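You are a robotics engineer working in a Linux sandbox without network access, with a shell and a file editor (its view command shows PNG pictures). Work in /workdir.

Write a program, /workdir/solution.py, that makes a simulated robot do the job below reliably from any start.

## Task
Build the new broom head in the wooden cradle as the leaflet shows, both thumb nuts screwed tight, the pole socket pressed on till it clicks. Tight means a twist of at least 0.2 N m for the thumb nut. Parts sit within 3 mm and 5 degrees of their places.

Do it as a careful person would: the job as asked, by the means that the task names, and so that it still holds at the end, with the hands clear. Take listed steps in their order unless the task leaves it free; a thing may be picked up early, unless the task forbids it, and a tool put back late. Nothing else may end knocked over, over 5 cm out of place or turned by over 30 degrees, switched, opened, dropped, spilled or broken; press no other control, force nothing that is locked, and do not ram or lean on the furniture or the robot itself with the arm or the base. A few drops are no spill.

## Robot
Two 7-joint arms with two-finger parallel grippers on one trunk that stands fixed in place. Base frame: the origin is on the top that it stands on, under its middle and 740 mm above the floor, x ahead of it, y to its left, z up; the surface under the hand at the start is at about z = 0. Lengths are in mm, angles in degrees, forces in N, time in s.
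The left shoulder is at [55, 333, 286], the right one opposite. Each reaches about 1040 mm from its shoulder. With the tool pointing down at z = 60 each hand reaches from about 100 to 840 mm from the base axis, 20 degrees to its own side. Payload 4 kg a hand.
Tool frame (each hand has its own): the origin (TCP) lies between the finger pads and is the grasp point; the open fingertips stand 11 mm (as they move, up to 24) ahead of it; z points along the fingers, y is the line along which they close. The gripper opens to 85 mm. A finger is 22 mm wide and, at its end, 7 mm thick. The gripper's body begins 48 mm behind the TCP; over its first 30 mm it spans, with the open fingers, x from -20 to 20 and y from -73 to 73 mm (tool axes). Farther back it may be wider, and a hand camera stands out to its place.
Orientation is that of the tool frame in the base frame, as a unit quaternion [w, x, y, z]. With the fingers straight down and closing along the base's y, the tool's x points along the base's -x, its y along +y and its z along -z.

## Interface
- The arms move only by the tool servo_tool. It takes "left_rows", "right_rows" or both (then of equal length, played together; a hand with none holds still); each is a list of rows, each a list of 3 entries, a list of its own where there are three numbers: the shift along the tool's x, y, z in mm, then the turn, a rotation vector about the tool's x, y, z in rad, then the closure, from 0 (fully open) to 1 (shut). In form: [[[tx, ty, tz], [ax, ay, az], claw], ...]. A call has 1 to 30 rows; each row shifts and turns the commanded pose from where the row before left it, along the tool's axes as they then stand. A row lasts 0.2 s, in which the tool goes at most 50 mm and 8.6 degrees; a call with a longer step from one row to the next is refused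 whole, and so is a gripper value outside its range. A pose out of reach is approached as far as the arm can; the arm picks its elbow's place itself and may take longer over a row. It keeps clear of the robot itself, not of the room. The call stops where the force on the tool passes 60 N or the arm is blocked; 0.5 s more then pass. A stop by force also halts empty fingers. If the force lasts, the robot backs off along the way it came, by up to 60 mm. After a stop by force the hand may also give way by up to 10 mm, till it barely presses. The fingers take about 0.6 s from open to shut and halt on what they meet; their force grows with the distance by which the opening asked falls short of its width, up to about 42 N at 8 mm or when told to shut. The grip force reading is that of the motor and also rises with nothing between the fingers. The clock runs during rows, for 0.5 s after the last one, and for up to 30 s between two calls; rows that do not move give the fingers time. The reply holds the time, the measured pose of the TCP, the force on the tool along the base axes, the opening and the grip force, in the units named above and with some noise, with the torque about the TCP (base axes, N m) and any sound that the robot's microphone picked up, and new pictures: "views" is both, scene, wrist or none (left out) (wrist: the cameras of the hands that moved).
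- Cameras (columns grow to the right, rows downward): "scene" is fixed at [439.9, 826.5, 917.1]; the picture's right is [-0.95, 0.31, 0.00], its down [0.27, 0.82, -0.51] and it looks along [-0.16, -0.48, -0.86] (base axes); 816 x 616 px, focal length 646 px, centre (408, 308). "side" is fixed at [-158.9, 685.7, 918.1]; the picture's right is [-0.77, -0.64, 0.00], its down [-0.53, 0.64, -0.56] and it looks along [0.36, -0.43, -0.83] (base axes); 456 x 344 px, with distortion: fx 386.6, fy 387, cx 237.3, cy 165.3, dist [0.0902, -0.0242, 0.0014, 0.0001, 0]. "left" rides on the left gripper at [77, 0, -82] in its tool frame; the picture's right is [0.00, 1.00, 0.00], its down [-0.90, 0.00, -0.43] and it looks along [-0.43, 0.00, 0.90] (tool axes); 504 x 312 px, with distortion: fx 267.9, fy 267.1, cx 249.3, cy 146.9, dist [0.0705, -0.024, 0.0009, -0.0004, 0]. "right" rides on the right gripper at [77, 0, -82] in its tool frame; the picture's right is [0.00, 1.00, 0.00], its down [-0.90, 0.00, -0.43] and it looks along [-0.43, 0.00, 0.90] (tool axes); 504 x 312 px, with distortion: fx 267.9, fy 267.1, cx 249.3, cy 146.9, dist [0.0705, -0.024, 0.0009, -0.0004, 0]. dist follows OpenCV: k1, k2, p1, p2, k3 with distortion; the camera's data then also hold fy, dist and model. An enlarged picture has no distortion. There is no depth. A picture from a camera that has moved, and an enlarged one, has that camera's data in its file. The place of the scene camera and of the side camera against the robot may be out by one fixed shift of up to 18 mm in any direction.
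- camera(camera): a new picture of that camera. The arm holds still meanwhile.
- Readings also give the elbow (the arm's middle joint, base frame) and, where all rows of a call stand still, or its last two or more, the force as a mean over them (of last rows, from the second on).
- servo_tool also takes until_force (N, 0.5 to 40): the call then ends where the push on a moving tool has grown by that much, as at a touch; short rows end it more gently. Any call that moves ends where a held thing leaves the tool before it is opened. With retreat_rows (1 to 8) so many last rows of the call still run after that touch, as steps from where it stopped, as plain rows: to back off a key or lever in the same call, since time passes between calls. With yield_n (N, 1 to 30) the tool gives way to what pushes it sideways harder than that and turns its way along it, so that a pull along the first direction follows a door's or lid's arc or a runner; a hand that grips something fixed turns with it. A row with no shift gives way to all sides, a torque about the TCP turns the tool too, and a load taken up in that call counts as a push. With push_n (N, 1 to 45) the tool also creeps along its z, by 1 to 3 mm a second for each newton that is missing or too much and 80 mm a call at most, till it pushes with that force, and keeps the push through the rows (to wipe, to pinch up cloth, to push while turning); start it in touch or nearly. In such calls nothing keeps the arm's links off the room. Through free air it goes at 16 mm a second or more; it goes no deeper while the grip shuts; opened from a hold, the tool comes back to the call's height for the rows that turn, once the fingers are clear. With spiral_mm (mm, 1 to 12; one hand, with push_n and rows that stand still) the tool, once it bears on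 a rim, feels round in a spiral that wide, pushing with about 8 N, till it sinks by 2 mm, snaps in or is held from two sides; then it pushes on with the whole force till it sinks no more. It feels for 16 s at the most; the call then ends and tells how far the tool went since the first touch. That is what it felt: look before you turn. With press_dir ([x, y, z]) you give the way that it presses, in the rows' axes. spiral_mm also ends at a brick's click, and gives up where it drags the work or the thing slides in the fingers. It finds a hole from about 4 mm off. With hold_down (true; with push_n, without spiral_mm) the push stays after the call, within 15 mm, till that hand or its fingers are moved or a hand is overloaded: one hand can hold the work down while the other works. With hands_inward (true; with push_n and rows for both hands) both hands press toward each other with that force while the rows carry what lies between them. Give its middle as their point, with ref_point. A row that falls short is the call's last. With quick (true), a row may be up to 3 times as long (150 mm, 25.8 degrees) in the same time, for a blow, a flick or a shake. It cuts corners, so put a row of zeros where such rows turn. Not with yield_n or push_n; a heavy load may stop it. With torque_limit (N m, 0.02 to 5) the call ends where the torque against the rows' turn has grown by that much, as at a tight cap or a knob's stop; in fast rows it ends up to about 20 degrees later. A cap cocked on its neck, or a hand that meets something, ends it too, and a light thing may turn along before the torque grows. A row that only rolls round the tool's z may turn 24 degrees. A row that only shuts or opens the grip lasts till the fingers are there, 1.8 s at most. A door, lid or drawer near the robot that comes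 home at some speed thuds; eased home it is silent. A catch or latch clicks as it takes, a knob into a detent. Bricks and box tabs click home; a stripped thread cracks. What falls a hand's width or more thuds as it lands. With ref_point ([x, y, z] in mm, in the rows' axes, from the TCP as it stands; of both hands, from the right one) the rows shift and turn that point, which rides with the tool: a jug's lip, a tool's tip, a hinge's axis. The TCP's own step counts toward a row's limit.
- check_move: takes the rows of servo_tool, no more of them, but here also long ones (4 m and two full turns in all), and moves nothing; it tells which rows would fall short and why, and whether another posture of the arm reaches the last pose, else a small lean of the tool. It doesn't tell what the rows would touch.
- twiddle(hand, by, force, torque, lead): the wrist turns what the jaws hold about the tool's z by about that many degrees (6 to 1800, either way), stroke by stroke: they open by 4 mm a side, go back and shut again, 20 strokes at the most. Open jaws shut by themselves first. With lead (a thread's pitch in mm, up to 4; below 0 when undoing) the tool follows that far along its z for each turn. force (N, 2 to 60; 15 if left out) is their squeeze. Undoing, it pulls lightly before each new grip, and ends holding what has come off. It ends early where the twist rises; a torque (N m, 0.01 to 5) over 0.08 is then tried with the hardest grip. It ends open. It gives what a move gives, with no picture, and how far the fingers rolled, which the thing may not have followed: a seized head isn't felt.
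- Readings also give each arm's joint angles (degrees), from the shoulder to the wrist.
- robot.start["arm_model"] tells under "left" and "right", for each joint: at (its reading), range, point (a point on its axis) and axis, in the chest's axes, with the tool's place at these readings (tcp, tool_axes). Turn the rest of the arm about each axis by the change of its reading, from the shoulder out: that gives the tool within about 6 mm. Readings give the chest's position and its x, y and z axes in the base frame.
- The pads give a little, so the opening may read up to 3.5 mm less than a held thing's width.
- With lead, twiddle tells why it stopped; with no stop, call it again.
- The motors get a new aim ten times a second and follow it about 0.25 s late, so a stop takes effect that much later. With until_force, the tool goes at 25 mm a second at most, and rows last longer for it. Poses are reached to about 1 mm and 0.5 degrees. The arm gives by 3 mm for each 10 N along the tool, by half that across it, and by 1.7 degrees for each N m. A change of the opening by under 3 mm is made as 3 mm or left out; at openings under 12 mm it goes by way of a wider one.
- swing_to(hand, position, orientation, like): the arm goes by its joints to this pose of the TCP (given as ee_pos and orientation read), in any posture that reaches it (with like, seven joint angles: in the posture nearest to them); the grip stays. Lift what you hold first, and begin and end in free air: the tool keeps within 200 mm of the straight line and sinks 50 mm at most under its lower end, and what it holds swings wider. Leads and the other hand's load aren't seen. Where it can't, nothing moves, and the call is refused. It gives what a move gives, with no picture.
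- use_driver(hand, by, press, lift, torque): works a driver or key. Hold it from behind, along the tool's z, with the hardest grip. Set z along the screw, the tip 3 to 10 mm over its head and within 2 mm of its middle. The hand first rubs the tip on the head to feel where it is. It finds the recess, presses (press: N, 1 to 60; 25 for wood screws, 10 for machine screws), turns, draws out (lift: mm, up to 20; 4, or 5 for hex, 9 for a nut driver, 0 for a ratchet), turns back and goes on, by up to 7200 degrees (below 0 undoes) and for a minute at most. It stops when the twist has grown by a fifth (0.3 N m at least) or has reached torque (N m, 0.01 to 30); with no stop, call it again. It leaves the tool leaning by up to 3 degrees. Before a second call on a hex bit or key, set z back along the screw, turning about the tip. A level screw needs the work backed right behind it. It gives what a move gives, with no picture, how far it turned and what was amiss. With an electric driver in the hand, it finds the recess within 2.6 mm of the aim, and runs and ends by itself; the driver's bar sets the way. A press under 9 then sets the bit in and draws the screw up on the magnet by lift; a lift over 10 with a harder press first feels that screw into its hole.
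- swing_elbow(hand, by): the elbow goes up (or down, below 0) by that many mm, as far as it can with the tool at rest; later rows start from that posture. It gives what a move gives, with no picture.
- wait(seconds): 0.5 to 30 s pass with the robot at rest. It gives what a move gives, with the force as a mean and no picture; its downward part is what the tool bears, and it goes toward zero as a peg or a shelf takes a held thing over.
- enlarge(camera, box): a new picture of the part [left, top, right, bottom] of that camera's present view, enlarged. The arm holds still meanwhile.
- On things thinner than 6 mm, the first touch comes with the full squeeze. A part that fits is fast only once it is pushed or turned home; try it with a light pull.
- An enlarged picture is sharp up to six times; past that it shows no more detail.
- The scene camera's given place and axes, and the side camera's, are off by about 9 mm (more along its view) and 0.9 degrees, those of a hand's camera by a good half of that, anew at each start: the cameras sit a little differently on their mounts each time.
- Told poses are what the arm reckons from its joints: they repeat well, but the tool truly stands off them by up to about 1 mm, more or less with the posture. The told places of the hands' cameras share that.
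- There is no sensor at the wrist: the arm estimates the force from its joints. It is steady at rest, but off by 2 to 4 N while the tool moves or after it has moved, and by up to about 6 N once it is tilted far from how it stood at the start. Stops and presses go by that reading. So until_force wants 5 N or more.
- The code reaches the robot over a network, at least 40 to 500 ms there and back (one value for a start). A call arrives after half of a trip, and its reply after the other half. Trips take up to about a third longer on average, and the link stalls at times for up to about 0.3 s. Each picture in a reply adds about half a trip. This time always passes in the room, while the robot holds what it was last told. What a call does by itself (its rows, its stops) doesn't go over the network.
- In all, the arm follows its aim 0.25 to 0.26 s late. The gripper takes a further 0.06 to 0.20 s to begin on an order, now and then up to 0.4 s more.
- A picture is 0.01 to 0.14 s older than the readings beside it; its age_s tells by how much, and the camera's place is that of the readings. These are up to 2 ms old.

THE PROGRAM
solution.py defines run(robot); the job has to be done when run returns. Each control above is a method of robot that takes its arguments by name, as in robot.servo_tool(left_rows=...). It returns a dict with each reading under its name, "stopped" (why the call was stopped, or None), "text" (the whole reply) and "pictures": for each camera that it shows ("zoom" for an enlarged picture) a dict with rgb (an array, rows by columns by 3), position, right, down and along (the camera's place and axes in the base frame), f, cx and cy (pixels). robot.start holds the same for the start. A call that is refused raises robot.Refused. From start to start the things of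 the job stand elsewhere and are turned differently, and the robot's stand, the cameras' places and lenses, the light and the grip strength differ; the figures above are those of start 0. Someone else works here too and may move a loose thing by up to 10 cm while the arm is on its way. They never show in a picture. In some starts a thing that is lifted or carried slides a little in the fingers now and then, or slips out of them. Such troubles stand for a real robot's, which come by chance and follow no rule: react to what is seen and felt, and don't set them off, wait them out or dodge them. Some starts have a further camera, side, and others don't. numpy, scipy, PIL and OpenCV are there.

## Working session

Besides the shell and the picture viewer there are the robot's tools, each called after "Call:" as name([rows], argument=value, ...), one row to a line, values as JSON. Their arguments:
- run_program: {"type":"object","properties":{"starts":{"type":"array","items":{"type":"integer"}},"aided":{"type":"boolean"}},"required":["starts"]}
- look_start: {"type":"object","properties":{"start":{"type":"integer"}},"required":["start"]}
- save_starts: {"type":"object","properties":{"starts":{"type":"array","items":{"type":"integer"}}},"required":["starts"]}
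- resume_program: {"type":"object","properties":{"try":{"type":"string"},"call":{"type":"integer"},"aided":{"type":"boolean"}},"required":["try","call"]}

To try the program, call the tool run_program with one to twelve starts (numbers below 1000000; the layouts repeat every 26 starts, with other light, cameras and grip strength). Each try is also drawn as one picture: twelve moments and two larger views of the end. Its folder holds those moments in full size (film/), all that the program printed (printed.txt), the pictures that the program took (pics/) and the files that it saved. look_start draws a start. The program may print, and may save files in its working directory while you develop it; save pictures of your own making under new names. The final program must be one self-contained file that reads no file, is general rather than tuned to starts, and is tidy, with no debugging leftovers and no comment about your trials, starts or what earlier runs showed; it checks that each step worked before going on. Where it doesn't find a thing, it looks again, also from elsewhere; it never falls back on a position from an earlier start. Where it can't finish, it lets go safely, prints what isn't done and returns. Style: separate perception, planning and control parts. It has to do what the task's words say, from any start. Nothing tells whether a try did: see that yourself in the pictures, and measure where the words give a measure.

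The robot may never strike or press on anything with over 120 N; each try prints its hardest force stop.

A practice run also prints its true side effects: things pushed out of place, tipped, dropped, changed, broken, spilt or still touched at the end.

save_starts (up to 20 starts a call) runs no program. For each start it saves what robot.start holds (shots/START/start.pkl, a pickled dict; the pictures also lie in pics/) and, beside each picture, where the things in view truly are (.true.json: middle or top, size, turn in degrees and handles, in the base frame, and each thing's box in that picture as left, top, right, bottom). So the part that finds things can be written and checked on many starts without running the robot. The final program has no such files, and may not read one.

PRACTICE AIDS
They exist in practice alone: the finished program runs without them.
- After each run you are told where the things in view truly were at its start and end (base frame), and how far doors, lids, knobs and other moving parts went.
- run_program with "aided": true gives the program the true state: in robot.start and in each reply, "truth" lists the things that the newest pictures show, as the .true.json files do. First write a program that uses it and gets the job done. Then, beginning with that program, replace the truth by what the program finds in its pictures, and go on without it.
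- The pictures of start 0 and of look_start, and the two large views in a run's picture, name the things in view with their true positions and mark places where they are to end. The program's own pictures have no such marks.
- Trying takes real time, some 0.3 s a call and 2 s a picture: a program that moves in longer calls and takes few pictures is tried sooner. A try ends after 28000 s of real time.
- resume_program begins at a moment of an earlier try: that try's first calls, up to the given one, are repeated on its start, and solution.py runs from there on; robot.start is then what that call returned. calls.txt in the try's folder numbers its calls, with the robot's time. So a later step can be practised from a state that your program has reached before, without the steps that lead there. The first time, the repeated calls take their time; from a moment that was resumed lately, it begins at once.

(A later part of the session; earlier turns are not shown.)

```bash
cd /workdir; ls; ls work | head -100; wc -l src/*.py; cat work/build.sh; ls -d tries/* runs/* 2>/dev/null | tail -20
```

```text
pics
runs
shots
solution.py
src
start0
work
a.py
a.txt
all0.png
all1.png
b.py
b.txt
build.sh
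c.py
cases
cases.py
ce.py
dev.py
df2.py
df3.py
dimfit.py
es.py
ev.py
ex_base.py
exp0.py
exp1.py
exp2.py
exp_close.py
exp_survey.py
fd.py
ff.py
fit1.pkl
fit2.pkl
fp.py
fq.py
hooks.py
ih.py
jumps.py
lay.png
lay.py
lc.py
leaf.png
lib.py
lk.py
lw.py
m.png
m1.png
m2.png
mont.py
ms.py
ms2.py
na.py
nn.py
np.py
nutfit.py
nutfit2.py
pv.py
rp.py
src_v1
src_v2
src_v3
src_v4
src_v5
src_v6
st.py
sub.py
sw.py
sw_035.pkl
t1.py
te.py
tf.py
ti.py
tr.py
ts.py
u.py
v1.py
v2.py
v3.py
v4.py
   197 src/00_geometry.py
   192 src/10_parts.py
   389 src/20_perception.py
   270 src/25_fallen.py
   254 src/30_planning.py
   397 src/35_grasps.py
   198 src/40_control.py
   219 src/50_scout.py
   423 src/60_job.py
  2539 total
#!/bin/bash
# build.sh [exp file] : dev build ; build.sh final : clean build
cd /workdir
if [ "$1" = final ]; then cat src/*.py > solution.py; else cat src/*.py $1 > solution.py; sed '/#HOOKS/r work/hooks.py' work/dev.py >> solution.py; fi
cat src/*.py > work/lib.py
python3 -c "import ast;ast.parse(open('solution.py').read())"
runs/030_start267
runs/030_start269
runs/030_start272
runs/030_start274
runs/031_start274
runs/032_start274
runs/033_start274
runs/034_start269
runs/035_start275
runs/035_start276
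runs/035_start277
runs/035_start278
runs/035_start279
runs/035_start289
runs/036_start286
runs/036_start287
runs/036_start288
runs/036_start290
runs/036_start292
runs/036_start296
```

```bash
cd /workdir; cat src/60_job.py
```

```text
# ======================================================================================
# The job
# ======================================================================================

NUT_TORQUE = 0.4
PRESS_FORCES = (20, 30, 38, 45)
ATTEMPTS = 12
MOST_BUMPS = 3


class Builder:
    """Puts the broom head together, part by part."""

    def __init__(self, robot):
        self.world = World(robot.start)
        self.rig = Rig(robot, self.world)
        self.scout = Scout(self.rig, self.world)
        self.hand = HANDS[0]
        self.thing = None  # the part being worked on
        self.held = None  # its pose in the tool frame
        self.to_do = [(kind, place) for kind, (_, places) in SEATS.items() for place in places]

    @property
    def arm(self):
        return self.rig.arms[self.hand]

    def base_of(self, kind):
        return self.world.all(SEATS[kind][0])[0]

    def seat(self, kind, place):
        return self.base_of(kind).pose @ shift(*place)

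    def hand_costs(self):
        return {hand: 0.0 if hand == self.hand else 0.7 for hand in HANDS}

    # ---- Taking and setting down

    def face(self, hand, tool, joints):
        """Brings an open hand to where it looks at the part from behind a tool pose."""
        self.rig.park(other_hand(hand))
        self.rig.arms[hand].grip(85)
        self.rig.travel(hand, [(tool @ shift(z=-LOOK_BACK), joints)])

    def approach(self, reach):
        """Comes up to the part, looking from afar and from near; False where it has to be planned anew."""
        thing, known, self.hand = self.thing, self.thing.pose, reach.hand
        self.face(reach.hand, known @ reach.grasp.pose, reach.joints)
        for back in (55, LOOK_BACK, None):
            seen = self.scout.inspect(self.hand, thing)
            if seen and max(difference(known, thing.pose)) > 12:
                return False
            if seen and back != 55:
                return True
            if not seen and back != LOOK_BACK:
                raise Trouble(f"the {thing.kind} is not where it was")
            self.arm.move(thing.pose @ reach.grasp.pose @ shift(z=-back))

    def close_on(self, thing, reach):
        """Grips the part in front of a hand, which becomes the working one."""
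        arm, grasp = self.rig.arms[reach.hand], reach.grasp
        tool = thing.pose @ grasp.pose
        arm.closure = closure_for(opening_for(grasp.width))
        arm.move(tool @ shift(z=-45), rest=2)
        arm.move(tool @ shift(z=-30), speed=40)
        if arm.home_in(tool, speed=25, until_force=10)["stopped"] and difference(arm.measured, tool)[0] > 3:
            raise Trouble(f"the fingers met something on their way to the {thing.kind}")
        arm.grip(0)
        if abs(arm.width - grasp.width) > 3.5 or arm.width < 1.5:
            raise Trouble(f"the fingers did not close on the {thing.kind}")
        self.hand, arm.held_width = reach.hand, arm.width
        self.held = motion(step_of(inverse(arm.measured) @ tool) * (1, 0, 1, 0, 1, 0)) @ inverse(grasp.pose)

    def pick(self, reach):
        """Takes and lifts the part in front of the hand."""
        self.close_on(self.thing, reach)
        self.thing.origins.append(self.thing.pose)
        self.lift(lift_way(self.thing, self.world))

    def lift(self, way):
        """Raises the held part by the shifts of a way, gently at first."""
        arm, start = self.arm, self.arm.aim
        for step in way:
            gentle = start[:3, 3] + step - arm.aim[:3, 3]
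            arm.move(shift(*gentle * min(1, 35 / np.linalg.norm(gentle))) @ arm.aim, speed=50)
            if np.linalg.norm(gentle) > 35:
                arm.move(shift(*step) @ start)
        self.thing.pose = arm.aim @ self.held

    def lift_clear(self):
        self.thing.pose = self.arm.aim @ self.held
        self.lift(lift_way(self.thing, self.world)[-1:] * UPWARD)

    def carry(self, goals):
        """Swings the held part to the first goal (tool pose, joint angles) there is a way to; returns its index."""
        thing, balls = self.thing, self.thing.shape.balls()
        self.world.things.remove(thing)
        self.rig.loads[self.hand] = np.c_[carry(self.held, balls[:, :3]), balls[:, 3]]
        try:
            return self.rig.travel(self.hand, goals)
        finally:
            thing.pose = self.arm.measured @ self.held
            self.world.things.append(thing)
            self.rig.loads[self.hand] = np.zeros((0, 4))

    def carry_over(self, goals):
        """Takes the held part over the easiest of the goal poses, and returns that one."""
        arm, kind, options = self.arm, self.thing.kind, []
        surroundings = self.rig.surroundings(self.hand, [self.thing])
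        for goal in goals:
            tool = goal @ inverse(self.held)
            costs, joints = landing_postures(self.rig.planner, self.hand, kind, tool, arm.width, surroundings, slack=2)
            if len(costs):
                costs = costs + np.abs(joints - arm.joints).max(1) / 120
                options.append((costs.min(), goal, hover(kind, tool), joints[costs.argmin()]))
        options.sort(key=lambda option: option[0])
        return options[self.carry([option[2:] for option in options])][1]

    def hand_over(self, handling, grasp):
        """Passes the held part to the other hand, and returns that one's grasp."""
        giver, taker, thing = self.arm, self.rig.arms[other_hand(self.hand)], self.thing
        ways = handling.meetings(giver.hand, grasp._replace(pose=inverse(self.held)))
        self.carry([(tool, joints) for cost, tool, joints in ways if np.isfinite(cost)])
        if not self.measure_hold():
            raise Trouble(f"the {thing.kind} was not seen in the fingers")
        options = handling.second_grasps(taker.hand, grasp._replace(pose=inverse(self.held)))
        reach = handling.takeover(taker.hand, options, thing.pose, giver.joints, giver.width)
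        if not reach.hand:
            raise NoWay(f"the other hand cannot get at the {thing.kind}")
        self.face(taker.hand, thing.pose @ reach.grasp.pose, reach.joints)
        try:
            self.close_on(thing, reach)
        finally:
            idle = self.rig.arms[other_hand(self.hand)]
            idle.release()
            self.rig.park(idle.hand)
        return reach.grasp

    def lower(self, goal, feel):
        """Lowers the held part till it bears, and returns its height over the goal."""
        arm, depth, tool = self.arm, SEAT_DEPTH[self.thing.kind], goal @ inverse(self.held)
        arm.move(raised(tool, depth + 22))
        arm.move(raised(tool, depth + 5), speed=25, until_force=8)
        height = arm.feel_down(tool) if feel else arm.touch_down(tool)
        self.thing.pose = arm.measured @ self.held
        return height

    def measure_hold(self, base=None):
        """Learns from the other hand's camera how the part now sits in the fingers; False where that sees nothing."""
        self.thing.pose = self.arm.measured @ self.held
        seen = self.scout.watch(self.hand, self.thing, base)
        self.held = inverse(self.arm.measured) @ self.thing.pose
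        return seen

    def insert(self, goal):
        """Brings the held part into its seat. Where it stops off its level, the other hand looks why."""
        thing, base = self.thing, self.base_of(self.thing.kind)
        on_base, press_fit = inverse(base.pose) @ goal, thing.kind == "socket"
        for _ in range(3):
            if thing.kind != "frame":
                self.scout.line_up(self.hand, base)
            goal = base.pose @ on_base
            height = self.lower(goal, feel=True)
            if height < 2.5 and (press_fit or height > -2.5):
                return
            seen = self.measure_hold(base)
            self.rig.park(other_hand(self.hand))
            if thing.sits_in(goal) if seen else press_fit:
                return
            self.lift_clear()
        raise Trouble(f"the {thing.kind} did not go into its place")

    def set_down(self, goal):
        """Sets the held part down away from the broom head."""
        self.lower(goal, feel=goal[2, 3] > 3 and goal[2, 2] > 0.9)
        self.thing.pose[2, 3] = goal[2, 3]

    def drag(self, reach, goal):
        """Bears on the part in front of the hand with the shut fingertips and draws it to a goal."""
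        arm, tool = self.arm, self.thing.pose @ reach.grasp.pose
        arm.closure = 1.0
        arm.move(tool @ shift(z=-45), rest=3)
        arm.move(tool @ shift(z=-16), speed=40)
        arm.home_in(tool @ shift(z=6), speed=10, until_force=6)
        arm.move(raised(arm.measured, -3), speed=10)
        arm.move(goal @ inverse(self.thing.pose) @ arm.aim, speed=25, until_force=18)
        self.thing.pose = goal

    def let_go(self):
        """Frees the working hand: what it holds goes back to where it was taken from, or else straight down."""
        if self.arm.held_width:
            try:
                self.rig.park(other_hand(self.hand))
                self.lift_clear()
                self.set_down(self.carry_over(self.thing.origins))
            except Dropped:
                pass
            except Trouble:
                self.arm.touch_down(raised(self.arm.measured, -self.thing.corners[:, 2].min()))
        if self.arm.closure:
            self.arm.release(70)

    def choose(self, kind, place):
        """The handling and the plan for the loose part that is easiest to take to a place."""
        for thing in self.world.loose(kind):
            if kind == "socket" and not thing.examined:
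                self.thing = thing
                if not self.scout.tell_ends(nearest_hand(thing), thing):
                    raise Trouble(f"the {kind} is not where it was")
                thing.examined = True
        handlings = [Handling(self.rig.planner, thing, self.seat(kind, place)) for thing in self.world.loose(kind)]
        plans = [(handling, handling.plan(self.hand_costs())) for handling in handlings]
        if not any(plan.reach.hand for _, plan in plans):
            self.thing = next(iter(self.world.loose(kind)), None)
            raise NoWay(f"no {kind} was found that a hand can take")
        return min(plans, key=lambda pair: pair[1].reach.cost)

    def bring(self, kind, place):
        """One go at taking a loose part to its place, or to somewhere from which that is easier."""
        handling, (reach, route, goals) = self.choose(kind, place)
        self.thing = handling.thing
        if not self.approach(reach):
            return
        if route == "drag":
            self.drag(reach, goals[0])
        else:
            self.pick(reach)
        if route == "table":
            self.set_down(self.carry_over(goals))
        if route in ("table", "drag"):
            self.arm.release()
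            if self.thing.fallen:
                self.find_again(kind, self.thing.middle, anyhow=True)
            return
        if route == "other hand":
            grasp = self.hand_over(handling, reach.grasp)
            if not (grasp.seating or self.hand_over(handling, grasp).seating):
                raise Trouble(f"no hand got a fit grip on the {kind}")
        self.insert(self.carry_over(goals))
        self.arm.release()
        if not self.scout.examine(self.hand, self.thing):
            raise Trouble(f"the {kind} is not where it was let go")
        self.note_seat(self.thing)
        if not self.thing.seated:
            raise Trouble(f"the {kind} does not sit in its place")

    def note_seat(self, thing):
        """Marks a part as seated if it was seen in one of its places."""
        for seat in [self.seat(thing.kind, place) for place in SEATS[thing.kind][1]]:
            if thing.sits_in(seat):
                thing.seated = True
                if thing.kind not in ROUND:
                    thing.level(seat[2, 3])

    def find_again(self, kind, point, anyhow):
        """Looks for the part being worked on: as it stood at the start, or else however it may lie."""
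        likely = [self.seat(kind, place) for place in SEATS[kind][1] if not self.occupant(kind, place)]
        if anyhow and self.thing in self.world.loose(kind):
            self.world.things.remove(self.thing)
            likely += [self.thing.pose, *self.thing.origins]
        else:
            self.scout.search(self.hand, point)
        if self.scout.missing(kind):
            thing = self.scout.find_fallen(self.hand, kind, point, likely)
            if thing:
                self.note_seat(thing)

    # ---- Screwing and pressing

    def get_over(self, height, width):
        """Brings a hand straight over the seated part, and returns its pose at this height on the part."""
        self.hand, tool, joints = plan_upright(self.rig.planner, self.thing, height, width, self.hand_costs())
        self.face(self.hand, tool, joints)
        if self.thing.kind == "nut" and not self.scout.inspect(self.hand, self.thing):
            raise Trouble("the nut is not on its stud")
        tool[:2, 3] = self.thing.pose[:2, 3]
        self.arm.closure = closure_for(width)
        self.arm.move(raised(tool, 35), rest=2)
        self.arm.move(raised(tool, 22), speed=40)
        return tool

    def tighten(self):
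        """Screws the nut down till the twist rises to the torque."""
        tool = self.get_over(27, 42)
        if self.arm.home_in(tool, speed=25, until_force=10)["stopped"]:
            raise Trouble("the fingers met something on their way to the nut")
        for _ in range(5):
            reason = self.arm.screw(1800, NUT_TORQUE, 1)["stopped"]
            if reason:
                break
        if "torque asked" not in (reason or ""):
            raise Trouble("the nut did not get tight")

    def press(self):
        """Presses the socket down with the shut fingers, harder and harder till it clicks."""
        tool = self.get_over(60 + fingertip(0), 0)
        arm = self.arm
        arm.touch_down(tool)
        if not any("heard: snap" in arm.move(arm.aim, rest=10, push_n=force)["text"] for force in PRESS_FORCES):
            arm.move(raised(arm.aim, -3), speed=5, rest=3)
        arm.move(raised(arm.measured, 40))

    def fasten(self, place):
        """Screws or presses the seated part home, and looks whether it got there."""
        thing = self.thing
        (self.tighten if thing.kind == "nut" else self.press)()
        self.arm.release()
        home = raised(self.seat(thing.kind, place), -HOME_TRAVEL[thing.kind])
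        if not self.scout.examine(self.hand, thing) or thing.off_level(home) > SEATED:
            raise Trouble(f"the {thing.kind} was not seen to be home")

    # ---- Putting things right

    def reseat(self, frame, seat, riders):
        """Lifts the head a little and sets it into the cradle."""
        handling = Handling(self.rig.planner, frame, seat, riders)
        goal = min(handling.seats, key=lambda variant: difference(variant, frame.pose)[1])
        reach = handling.pick_for(frame, [goal], self.hand_costs())
        if not reach.hand:
            raise NoWay("no hand can get at the head")
        self.hand = reach.hand
        self.face(reach.hand, frame.pose @ reach.grasp.pose, reach.joints)
        try:
            self.close_on(frame, reach)
            self.arm.move(raised(self.arm.aim, 12), speed=25)
            self.arm.move(raised(goal @ inverse(self.held), 16), speed=25)
            self.arm.feel_down(goal @ inverse(self.held))
        finally:
            self.arm.release()
        return goal

    def check_head(self):
        """Looks whether what has been built lies level in the cradle, and sets it back where it has ridden up."""
        parts = [thing for thing in self.world.things if thing.seated]
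        if not parts:
            return
        frame, seat = self.base_of("strip"), self.seat("frame", SEATS["frame"][1][0])
        top = next((part for part in parts if part.kind == "cover"), frame)
        places = [inverse(frame.pose) @ part.pose for part in parts]

        def put_head(pose):
            for part, place in zip(parts, places):
                part.pose = pose @ place

        for _ in range(3):
            known = frame.pose
            if not self.scout.examine(self.hand, top):
                raise Trouble("the head is no longer in the cradle")
            put_head(top.pose @ inverse(places[parts.index(top)]))
            try:
                if frame.sits_in(seat):
                    return
                known = self.reseat(frame, seat, [part for part in parts if part.kind not in ROUND])
            finally:
                put_head(known)
        raise Trouble("the head does not lie level in the cradle")

    def recover(self, kind, trouble, anyhow):
        """After a trouble: frees the hands, checks the head and finds the part again."""
        thing = self.thing
        point = trouble.point if isinstance(trouble, Dropped) else (thing or self.base_of(kind)).middle
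        self.let_go()
        self.check_head()
        if thing and thing.seated:
            thing.seated = False
            if self.scout.examine(self.hand, thing):
                self.note_seat(thing)
        if not (thing and thing.seated):
            self.find_again(kind, point, anyhow or bool(thing and (thing.origins or thing.fallen)))

    # ---- The whole job

    def occupant(self, kind, place):
        """The part that is seated at a place, if any."""
        spot = self.seat(kind, place)[:2, 3]
        return next((thing for thing in self.world.all(kind)
                     if thing.seated and np.linalg.norm(thing.pose[:2, 3] - spot) < 10), None)

    def install(self, kind, place):
        """Fills one place, going on from what is then seen where a step does not work out."""
        self.thing, trouble, troubles = None, None, 0
        for _ in range(ATTEMPTS):
            try:
                if trouble:
                    self.recover(kind, trouble, anyhow=troubles % 2 == 0)
                trouble = None
                if not self.occupant(kind, place):
                    self.bring(kind, place)
                if self.occupant(kind, place):
                    self.thing = self.occupant(kind, place)
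                    if kind in HOME_TRAVEL:
                        self.fasten(place)
                    return
            except Trouble as error:
                if self.rig.bumps >= MOST_BUMPS:
                    raise
                trouble, troubles = error, troubles + 1
        raise trouble or Trouble(f"the {kind} could not be brought to its place")

    def build(self):
        self.scout.survey()
        while self.to_do:
            self.install(*self.to_do[0])
            self.to_do.pop(0)
        self.check_head()

    def stand_back(self):
        """Lets go of anything that is held and takes both hands away, as far as that can be done safely."""
        for step in (self.let_go, lambda: self.rig.park(self.hand), lambda: self.rig.park(other_hand(self.hand))):
            try:
                step()
            except Exception as trouble:
                print(f"While standing back: {trouble}.")


def run(robot):
    builder = Builder(robot)
    try:
        builder.build()
        print("The broom head is built.")
    except Exception as trouble:
        left = ", ".join(kind for kind, _ in builder.to_do) or "the last check of the head"
        print(f"Stopped because {trouble}. Not done: {left}.")
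    builder.stand_back()
```

```bash
cd /workdir; cat src/40_control.py src/50_scout.py
```

```text
# ======================================================================================
# Control
# ======================================================================================

def closure_for(width):
    return float(np.clip(1 - width / 85, 0, 1))


class Arm:
    """Moves one arm and keeps track of its commanded pose."""

    def __init__(self, robot, readings, hand):
        self.robot, self.readings, self.hand = robot, readings, hand
        self.aim = self.measured
        self.closure = 0.0
        self.held_width = None

    @property
    def measured(self):
        rotation = Rotation.from_quat(np.roll(self.readings[self.hand + "_orientation"], -1))
        return pose_of(rotation.as_matrix(), self.readings[self.hand + "_ee_pos"])

    @property
    def joints(self):
        return np.array(self.readings[self.hand + "_joint angles"])

    @property
    def width(self):
        return self.readings[self.hand + "_gripper_width"]

    def _call(self, control, **arguments):
        before = self.measured
        try:
            reply = getattr(self.robot, control)(**arguments)
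        except self.robot.Refused as refusal:
            raise NoWay(f"the {self.hand} arm refused a move: {refusal}") from refusal
        self.readings.update(reply)
        if reply["stopped"]:
            self.aim = self.measured
        if self.held_width and (self.width < self.held_width - 4 or "left the tool" in (reply["stopped"] or "")):
            self.aim, self.held_width = self.measured, None
            raise Dropped((before + self.aim)[:3, 3] / 2)
        return reply

    def swing(self, pose, joints):
        quaternion = np.roll(Rotation.from_matrix(pose[:3, :3]).as_quat(), 1)
        reply = self._call("swing_to", hand=self.hand, position=pose[:3, 3].tolist(),
                           orientation=quaternion.tolist(), like=joints.tolist())
        if not reply["stopped"]:
            self.aim = pose
        return reply

    def move(self, pose, speed=100.0, rest=0, **options):
        """Goes straight to a pose, at a speed in mm/s."""
        distance, angle = difference(self.aim, pose)
        count = int(max(1, np.ceil(distance / (speed * 0.2)), np.ceil(angle / 6)))
        step = step_of(inverse(self.aim) @ pose) / count
        spin = Rotation.from_rotvec(step[3:])
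        rows = [[(spin ** -i).apply(step[:3]).tolist(), step[3:].tolist(), self.closure] for i in range(count)]
        rows += [[[0, 0, 0], [0, 0, 0], self.closure]] * rest
        for first in range(0, len(rows), 30):
            reply = self._call("servo_tool", **{self.hand + "_rows": rows[first:first + 30]}, **options)
            if reply["stopped"]:
                return reply
        self.aim = self.measured if "push_n" in options else pose
        return reply

    def home_in(self, pose, **options):
        """Goes to a pose from where the tool is measured to be, which takes out the drift of earlier moves."""
        self.aim = self.measured
        return self.move(pose, **options)

    def touch_down(self, pose):
        """Goes down till it touches, a little past the pose at most, and returns its height over the pose."""
        far = self.measured[2, 3] - pose[2, 3] > 20
        if not (far and self.home_in(raised(pose, 16), speed=20, until_force=6)["stopped"]):
            self.home_in(raised(pose, -9), speed=10, until_force=6)
        return self.measured[2, 3] - pose[2, 3]

    def feel_round(self):
        """Presses down and goes round in a spiral till the held part sinks in."""
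        self.move(self.aim, rest=2, push_n=10, spiral_mm=3.5, press_dir=(-self.aim[2, :3]).tolist())

    def feel_down(self, pose):
        """Touches down, feeling round wherever the held part meets a rim, and returns the height over the pose."""
        height, before = self.touch_down(pose), np.inf
        while 2.5 < height < before - 2:
            self.feel_round()
            height, before = self.touch_down(shift(*(self.measured - pose)[:2, 3]) @ pose), height
        return height

    def grip(self, width):
        self.held_width = None
        if self.closure != closure_for(width):
            self.closure = closure_for(width)
            self.move(self.aim)

    def release(self, back=LOOK_BACK):
        """Opens the fingers and backs off along them."""
        self.grip(opening_for(self.width))
        self.move(self.aim @ shift(z=-35), speed=60)
        self.closure = 0.0
        self.move(self.aim @ shift(z=35 - back))

    def screw(self, degrees, torque, lead):
        reply = self._call("twiddle", hand=self.hand, by=degrees, force=20, torque=torque, lead=lead)
        self.aim, self.closure = self.measured, closure_for(self.width)
        return reply

    def picture(self, box=None):
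        if box is None:
            return self.robot.camera(camera=self.hand)["pictures"][self.hand]
        return self.robot.enlarge(camera=self.hand, box=box)["pictures"]["zoom"]


class Rig:
    """Both arms, moved along planned ways."""

    def __init__(self, robot, world):
        self.robot = robot
        readings = dict(robot.start)
        self.arms = {hand: Arm(robot, readings, hand) for hand in HANDS}
        self.planner = Planner(robot.start, world)
        self.loads = {hand: np.zeros((0, 4)) for hand in HANDS}
        self.bumps = 0

    def balls(self, hand):
        return np.r_[hand_balls(self.arms[hand].width), self.loads[hand]]

    def surroundings(self, hand, without=()):
        other = self.arms[other_hand(hand)]
        return self.planner.surroundings(hand, without, other.joints, other.width)

    def _swing(self, hand, pose, joints):
        """Follows a straight joint path, in shorter and shorter pieces where the arm refuses it as a whole."""
        arm = self.arms[hand]
        try:
            reply = arm.swing(pose, joints)
        except NoWay:
            if np.abs(joints - arm.joints).max() > 20:
                middle = (arm.joints + joints) / 2
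                self._swing(hand, self.planner.chains[hand].place(middle)[0][0], middle)
                return np.abs(arm.joints - middle).max() < 12 and self._swing(hand, pose, joints)
            reply = arm.home_in(pose)
            if difference(arm.measured, pose)[0] > 8:
                arm.aim = arm.measured
                raise
        if reply["stopped"]:
            self.bumps += 1
            raise Trouble(f"the {hand} arm was stopped on its way")
        return True

    def _follow(self, hand, pose, joints):
        """Swings to a goal, planning anew where the arm takes another posture; False where there is no way."""
        arm, chain = self.arms[hand], self.planner.chains[hand]
        for _ in range(6):
            way = self.planner.way(hand, arm.joints, joints, self.balls(hand), self.surroundings(hand))
            if way is None:
                break
            try:
                if all(self._swing(hand, chain.place(waypoint)[0][0], waypoint)
                       and np.abs(arm.joints - waypoint).max() < 12 for waypoint in way[:-1]):
                    if self._swing(hand, pose, joints):
                        return True
            except NoWay:
                break
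        return False

    def travel(self, hand, goals):
        """Swings to the first goal (tool pose, joint angles) that there is a way to, and returns its index."""
        for index in itertools.islice(itertools.cycle(range(min(len(goals), 6))), 12):
            if self._follow(hand, *goals[index]):
                return index
        raise NoWay(f"no way was found for the {hand} arm")

    def ranked(self, hand, poses, least_gap):
        """The best posture for each of the poses that can be reached, the easiest first."""
        balls, surroundings, goals = self.balls(hand), self.surroundings(hand), []
        for pose in poses:
            cost, joints = self.planner.postures(hand, [pose], balls, surroundings, least_gap)
            if len(cost):
                cost = cost + np.abs(joints - self.arms[hand].joints).max(1) / 90
                goals.append((cost.min(), pose, joints[cost.argmin()]))
        return [goal[1:] for goal in sorted(goals, key=lambda goal: goal[0])]

    def park(self, hand):
        """Takes an empty hand up and out of the way."""
        if not self.arms[hand].held_width and np.abs(self.arms[hand].joints - PARKED)[:6].max() > 25:
            self.travel(hand, [(self.planner.chains[hand].place(PARKED)[0][0], PARKED)])


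def camera_pose(eye, target, heading):
    """The tool pose that looks from eye at target, with the top of the picture toward a heading."""
    along = unit(np.subtract(target, eye))
    right = unit(np.cross(along, turn("z", heading)[:3, 0]))
    return pose_of(np.c_[right, np.cross(along, right), along], eye) @ inverse(CAMERA_MOUNT)


# ======================================================================================
# Looking round
# ======================================================================================

COUNTS = {"leaflet": 1, "carton": 1, "cradle": 1, "frame": 1, "cover": 1, "strip": 1, "block": 4, "socket": 1,
          "nut": 2}
# Stations (eye, target) for looking over the table; y counts toward the hand's own side.
FIRST_STATIONS = [((340, 130, 520), (450, 100, 0)), ((340, 230, 520), (370, 490, 0)), ((400, 230, 500), (200, 260, 0))]
FURTHER_STATIONS = [((300, 20, 480), (200, 60, 0)), ((300, 330, 480), (520, 330, 0)), ((380, 280, 480), (230, 560, 0))]
LEAST_SUPPORT = 0.45
FALLEN_SUPPORT = 0.58


class Scout:
    """Takes the hand cameras round the table and keeps the world up to date."""

    def __init__(self, rig, world):
        self.rig, self.world = rig, world
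        self.cameras = {hand: Camera() for hand in HANDS}

    def _view(self, hand, picture):
        arm, other = self.rig.arms[hand], self.rig.arms[other_hand(hand)]
        robot = np.r_[MAST_BALLS, self.rig.planner.body(hand, arm.joints)[:15],
                      self.rig.planner.body(other.hand, other.joints, other.width)] * (1, 1, 1, 0.9)
        if arm.measured[2, 3] > 240:
            self.cameras[hand].learn_cast(picture["rgb"])
        return View(picture, self.cameras[hand], arm.measured, arm.width, robot)

    def view(self, hand):
        return self._view(hand, self.rig.arms[hand].picture())

    def zoom(self, hand, whole, points, margin):
        """An enlarged view of points that show in the whole view just taken."""
        box = whole.box_round(points, margin)
        if box[2] - box[0] > 0.8 * whole.size[0]:
            return whole
        return View(self.rig.arms[hand].picture(box), whole.camera, whole.tool, self.rig.arms[hand].width, whole.robot)

    def view_from(self, hand, poses, least_gap=12):
        """The view from the easiest of the tool poses in a list, or no view where none can be reached."""
        self.rig.park(other_hand(hand))
        try:
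            self.rig.travel(hand, self.rig.ranked(hand, poses, least_gap))
        except NoWay:
            return []
        return [self.view(hand)]

    # ---- The whole table

    def overlook(self, stations, views):
        """Adds views from the stations to the given ones."""
        for hand, side in zip(HANDS, (1, -1)):
            for station in stations:
                eye, target = np.multiply(station, (1, side, 1))
                views += self.view_from(hand, [camera_pose(eye, target, heading)
                                               for heading in (0, 25, -25, 155, 180, 205)])
        return views

    def take_stock(self, views, bounds=None):
        """Adds the missing things that the views show, and returns the kinds that are still missing."""
        world = self.world
        for kind, count in COUNTS.items():
            known = [thing for thing in world.things if thing.kind in COUNTS]
            if len(world.all(kind)) < count:
                found = identify(kind, views, bounds or world.bounds(), known, count - len(world.all(kind)))
                world.things += found
                if found and kind + " holder" in SHAPES and not world.all(kind + " holder"):
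                    world.things.append(holder_of(kind + " holder", found, views))
        return [kind for kind, count in COUNTS.items() if len(world.all(kind)) < count]

    def calibrate(self, hand, overviews):
        """Turns the hand over the empty cradle to learn how its camera sits, and returns the new views."""
        cradle, views = self.world.all("cradle")[0], []
        for heading, along, height in [(-135, 0, 250), (-45, 0, 160), (45, 0, 250), (135, 0, 160),
                                       (90, 70, 200), (-90, -70, 200)]:
            for extra in (0, 60, 140):
                pose = cradle.pose @ shift(along, 0, height + extra) @ turn("z", heading) @ DOWN
                found = self.view_from(hand, [pose @ turn("x", lean) for lean in (0, -12, 12)])
                views += found
                if found:
                    break
        earlier = [view for view in overviews if view.camera is self.cameras[hand]]
        if calibrate(views + earlier, cradle, self.world.besides(cradle)) < 0.5:
            raise Trouble(f"the {hand} camera could not be calibrated on the cradle")
        return views

    def survey(self):
        """Finds all the things on the table and calibrates both cameras."""
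        views = [self._view(hand, self.rig.robot.start["pictures"][hand]) for hand in HANDS]
        for stations in (FIRST_STATIONS, FURTHER_STATIONS):
            self.world.things = []
            self.world.widen(*table_extent(self.overlook(stations, views)))
            if not self.take_stock(views):
                break
        if not (self.world.all("cradle") and self.world.all("leaflet")):
            raise Trouble("the cradle and the leaflet were not both found")
        self.world.floor = 0.0
        for hand in HANDS[::-1]:
            views += self.calibrate(hand, views)
        self.world.things = self.world.all("cradle")
        self.take_stock(views)

    # ---- Single things

    def _adopt(self, thing, seen):
        thing.score = seen.score
        if seen.score > LEAST_SUPPORT:
            thing.pose = seen.pose
        return seen.score > LEAST_SUPPORT

    def inspect(self, hand, thing):
        """Refines the place of a thing in front of the hand; False where it is not seen there."""
        whole, others = self.view(hand), self.world.besides(thing)
        spread = [6, 6, 0, 0, 0, 0 if thing.kind in ROUND and abs(thing.pose[2, 2]) > 0.9 else 5]
        seen = refine(thing, [self.zoom(hand, whole, thing.corners, 12)], spread, others)
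        return not (thing.kind in ("frame", "cover") and seems_slid(seen, whole, others)) and self._adopt(thing, seen)

    def line_up(self, hand, base):
        """Refines the place of the part under the hand."""
        self._adopt(base, refine(base, [self.view(hand)], [3, 3, 0, 0, 0, 1], self.world.besides(base)))

    def look_round(self, hand, point, distance, lean, count, thing=None):
        """Yields up to count views of a point from well apart, the easiest first; the thing must show in them."""
        self.rig.park(other_hand(hand))
        other = self.rig.arms[other_hand(hand)]
        robot = np.r_[MAST_BALLS, self.rig.planner.body(other.hand, other.joints, other.width)]
        eyes = {heading: point + distance * (turn("z", heading) @ turn("y", lean))[:3, 2]
                for heading in range(0, 360, 20)}
        if thing:
            shares = {heading: in_sight(thing, eye, self.world.besides(thing), robot) for heading, eye in eyes.items()}
            eyes = {heading: eye for heading, eye in eyes.items() if shares[heading] > 0.5 * max(shares.values())}
        for _ in range(count):
            poses = [camera_pose(eye, point, heading + roll) for heading, eye in eyes.items()
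                     for roll in (0, 45, -45, 90, -90, 180)]
            for view in self.view_from(hand, poses, least_gap=22):
                side = unit((view.eye - point)[:2])
                eyes = {heading: eye for heading, eye in eyes.items() if unit((eye - point)[:2]) @ side < 0.3}
                yield view

    def side_views(self, hand, thing, distance, margin):
        """Enlarged views of a thing from two sides."""
        return [self.zoom(hand, whole, thing.corners, margin)
                for whole in self.look_round(hand, thing.middle, distance, 50, 2, thing)]

    def examine(self, hand, thing):
        """Measures the whole pose of a thing from two sides; False where it is not seen there."""
        views, pivot = self.side_views(hand, thing, 280, 16), thing.pose @ shift(*thing.shape.middle)
        spread = [4, 4, 14, 5, 5, 0] if thing.kind in ROUND else [4, 4, 14, 7, 3, 2]
        return self._adopt(thing, refine(thing, views, spread, self.world.besides(thing), pivot))

    def tell_ends(self, hand, thing):
        """Finds out which way round a lying socket is."""
        views, others = self.side_views(hand, thing, 280, 12), self.world.besides(thing)
        turned = Thing(thing.kind, shift(*thing.middle) @ turn("z", 180) @ shift(*-thing.middle) @ thing.pose)
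        return self._adopt(thing, max((refine(guess, views, [6, 6, 1, 0, 0, 6], others) for guess in (thing, turned)),
                                      key=lambda guess: guess.score))

    def watch(self, hand, thing, base=None):
        """Lets the other hand measure where a held thing is: against the part under it, where one is given."""
        views = self.side_views(other_hand(hand), thing, 360, 30)
        pads = self.rig.arms[hand].measured @ shift(z=12)
        seen = refine(thing, views, [10, 2, 12, 1, 8, 1], self.world.besides(thing), pads)
        seen_base = base and refine(base, views, [3, 3, 1, 0, 0, 1], self.world.besides(base, thing))
        if base and seen_base.score > LEAST_SUPPORT:
            seen.pose = base.pose @ inverse(seen_base.pose) @ seen.pose
        return self._adopt(thing, seen)

    # ---- Things that are not where they were

    def missing(self, kind):
        return len(self.world.all(kind)) < COUNTS[kind]

    def search(self, hand, point):
        """Looks again round a point, and over the whole table if a loose thing is still missing then."""
        world = self.world
        views = list(self.look_round(hand, np.r_[point[:2], 0], 430, 20, 3))
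        for kind in SEATS:
            doubted = [thing for thing in world.loose(kind)
                       if not thing.fallen and np.linalg.norm(thing.middle[:2] - point[:2]) < 200]
            world.things = world.besides(*doubted, *(world.all(kind + " holder") if doubted else []))
        if set(self.take_stock(views, world.bounds(point, 260))) & set(SEATS):
            self.take_stock(self.overlook(FIRST_STATIONS + FURTHER_STATIONS, views))

    def make_sure(self, guess):
        """Looks closely at where a fallen part seems to be, and returns it as it lies, or None."""
        hand, known, views = nearest_hand(guess), self.world.things, []
        for whole in self.look_round(hand, guess.middle, 300, 45, 3, guess):
            views.append(self.zoom(hand, whole, guess.corners, 25))
        if not views:
            return None
        reach = np.linalg.norm(guess.shape.high - guess.shape.low) / 2 + 35
        closer = find_anyhow(guess.kind, views, self.world.bounds(guess.middle, reach), known)
        thing = pin_down([guess, *closer], views, known)
        thing.fallen = thing.examined = True
        return thing if thing.score > FALLEN_SUPPORT else None

    def _guesses(self, hand, kind, point, likely):
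        """Yields guesses of a lost part: in the likely poses, round a point, and then all over the table."""
        world, tried = self.world, []
        views = list(self.look_round(hand, np.r_[point[:2], 30], 430, 35, 3))
        for reach, most in ((260, 2), (np.inf, 6)):
            if np.isinf(reach):
                self.overlook(FIRST_STATIONS + FURTHER_STATIONS, views)
            yield from find_in_place(kind, views, world.things, likely)[:1]
            for guess in find_anyhow(kind, views, world.bounds(point, reach), world.things):
                if len(tried) < most and all(np.linalg.norm(guess.middle - spot) > 40 for spot in tried):
                    tried.append(guess.middle)
                    yield guess

    def find_fallen(self, hand, kind, point, likely):
        """Seeks a part that may lie anyhow, and adds it to the world; None where it is not found."""
        for guess in self._guesses(hand, kind, point, likely):
            thing = self.make_sure(guess)
            if thing:
                self.world.things.append(thing)
                return thing
        return None
```

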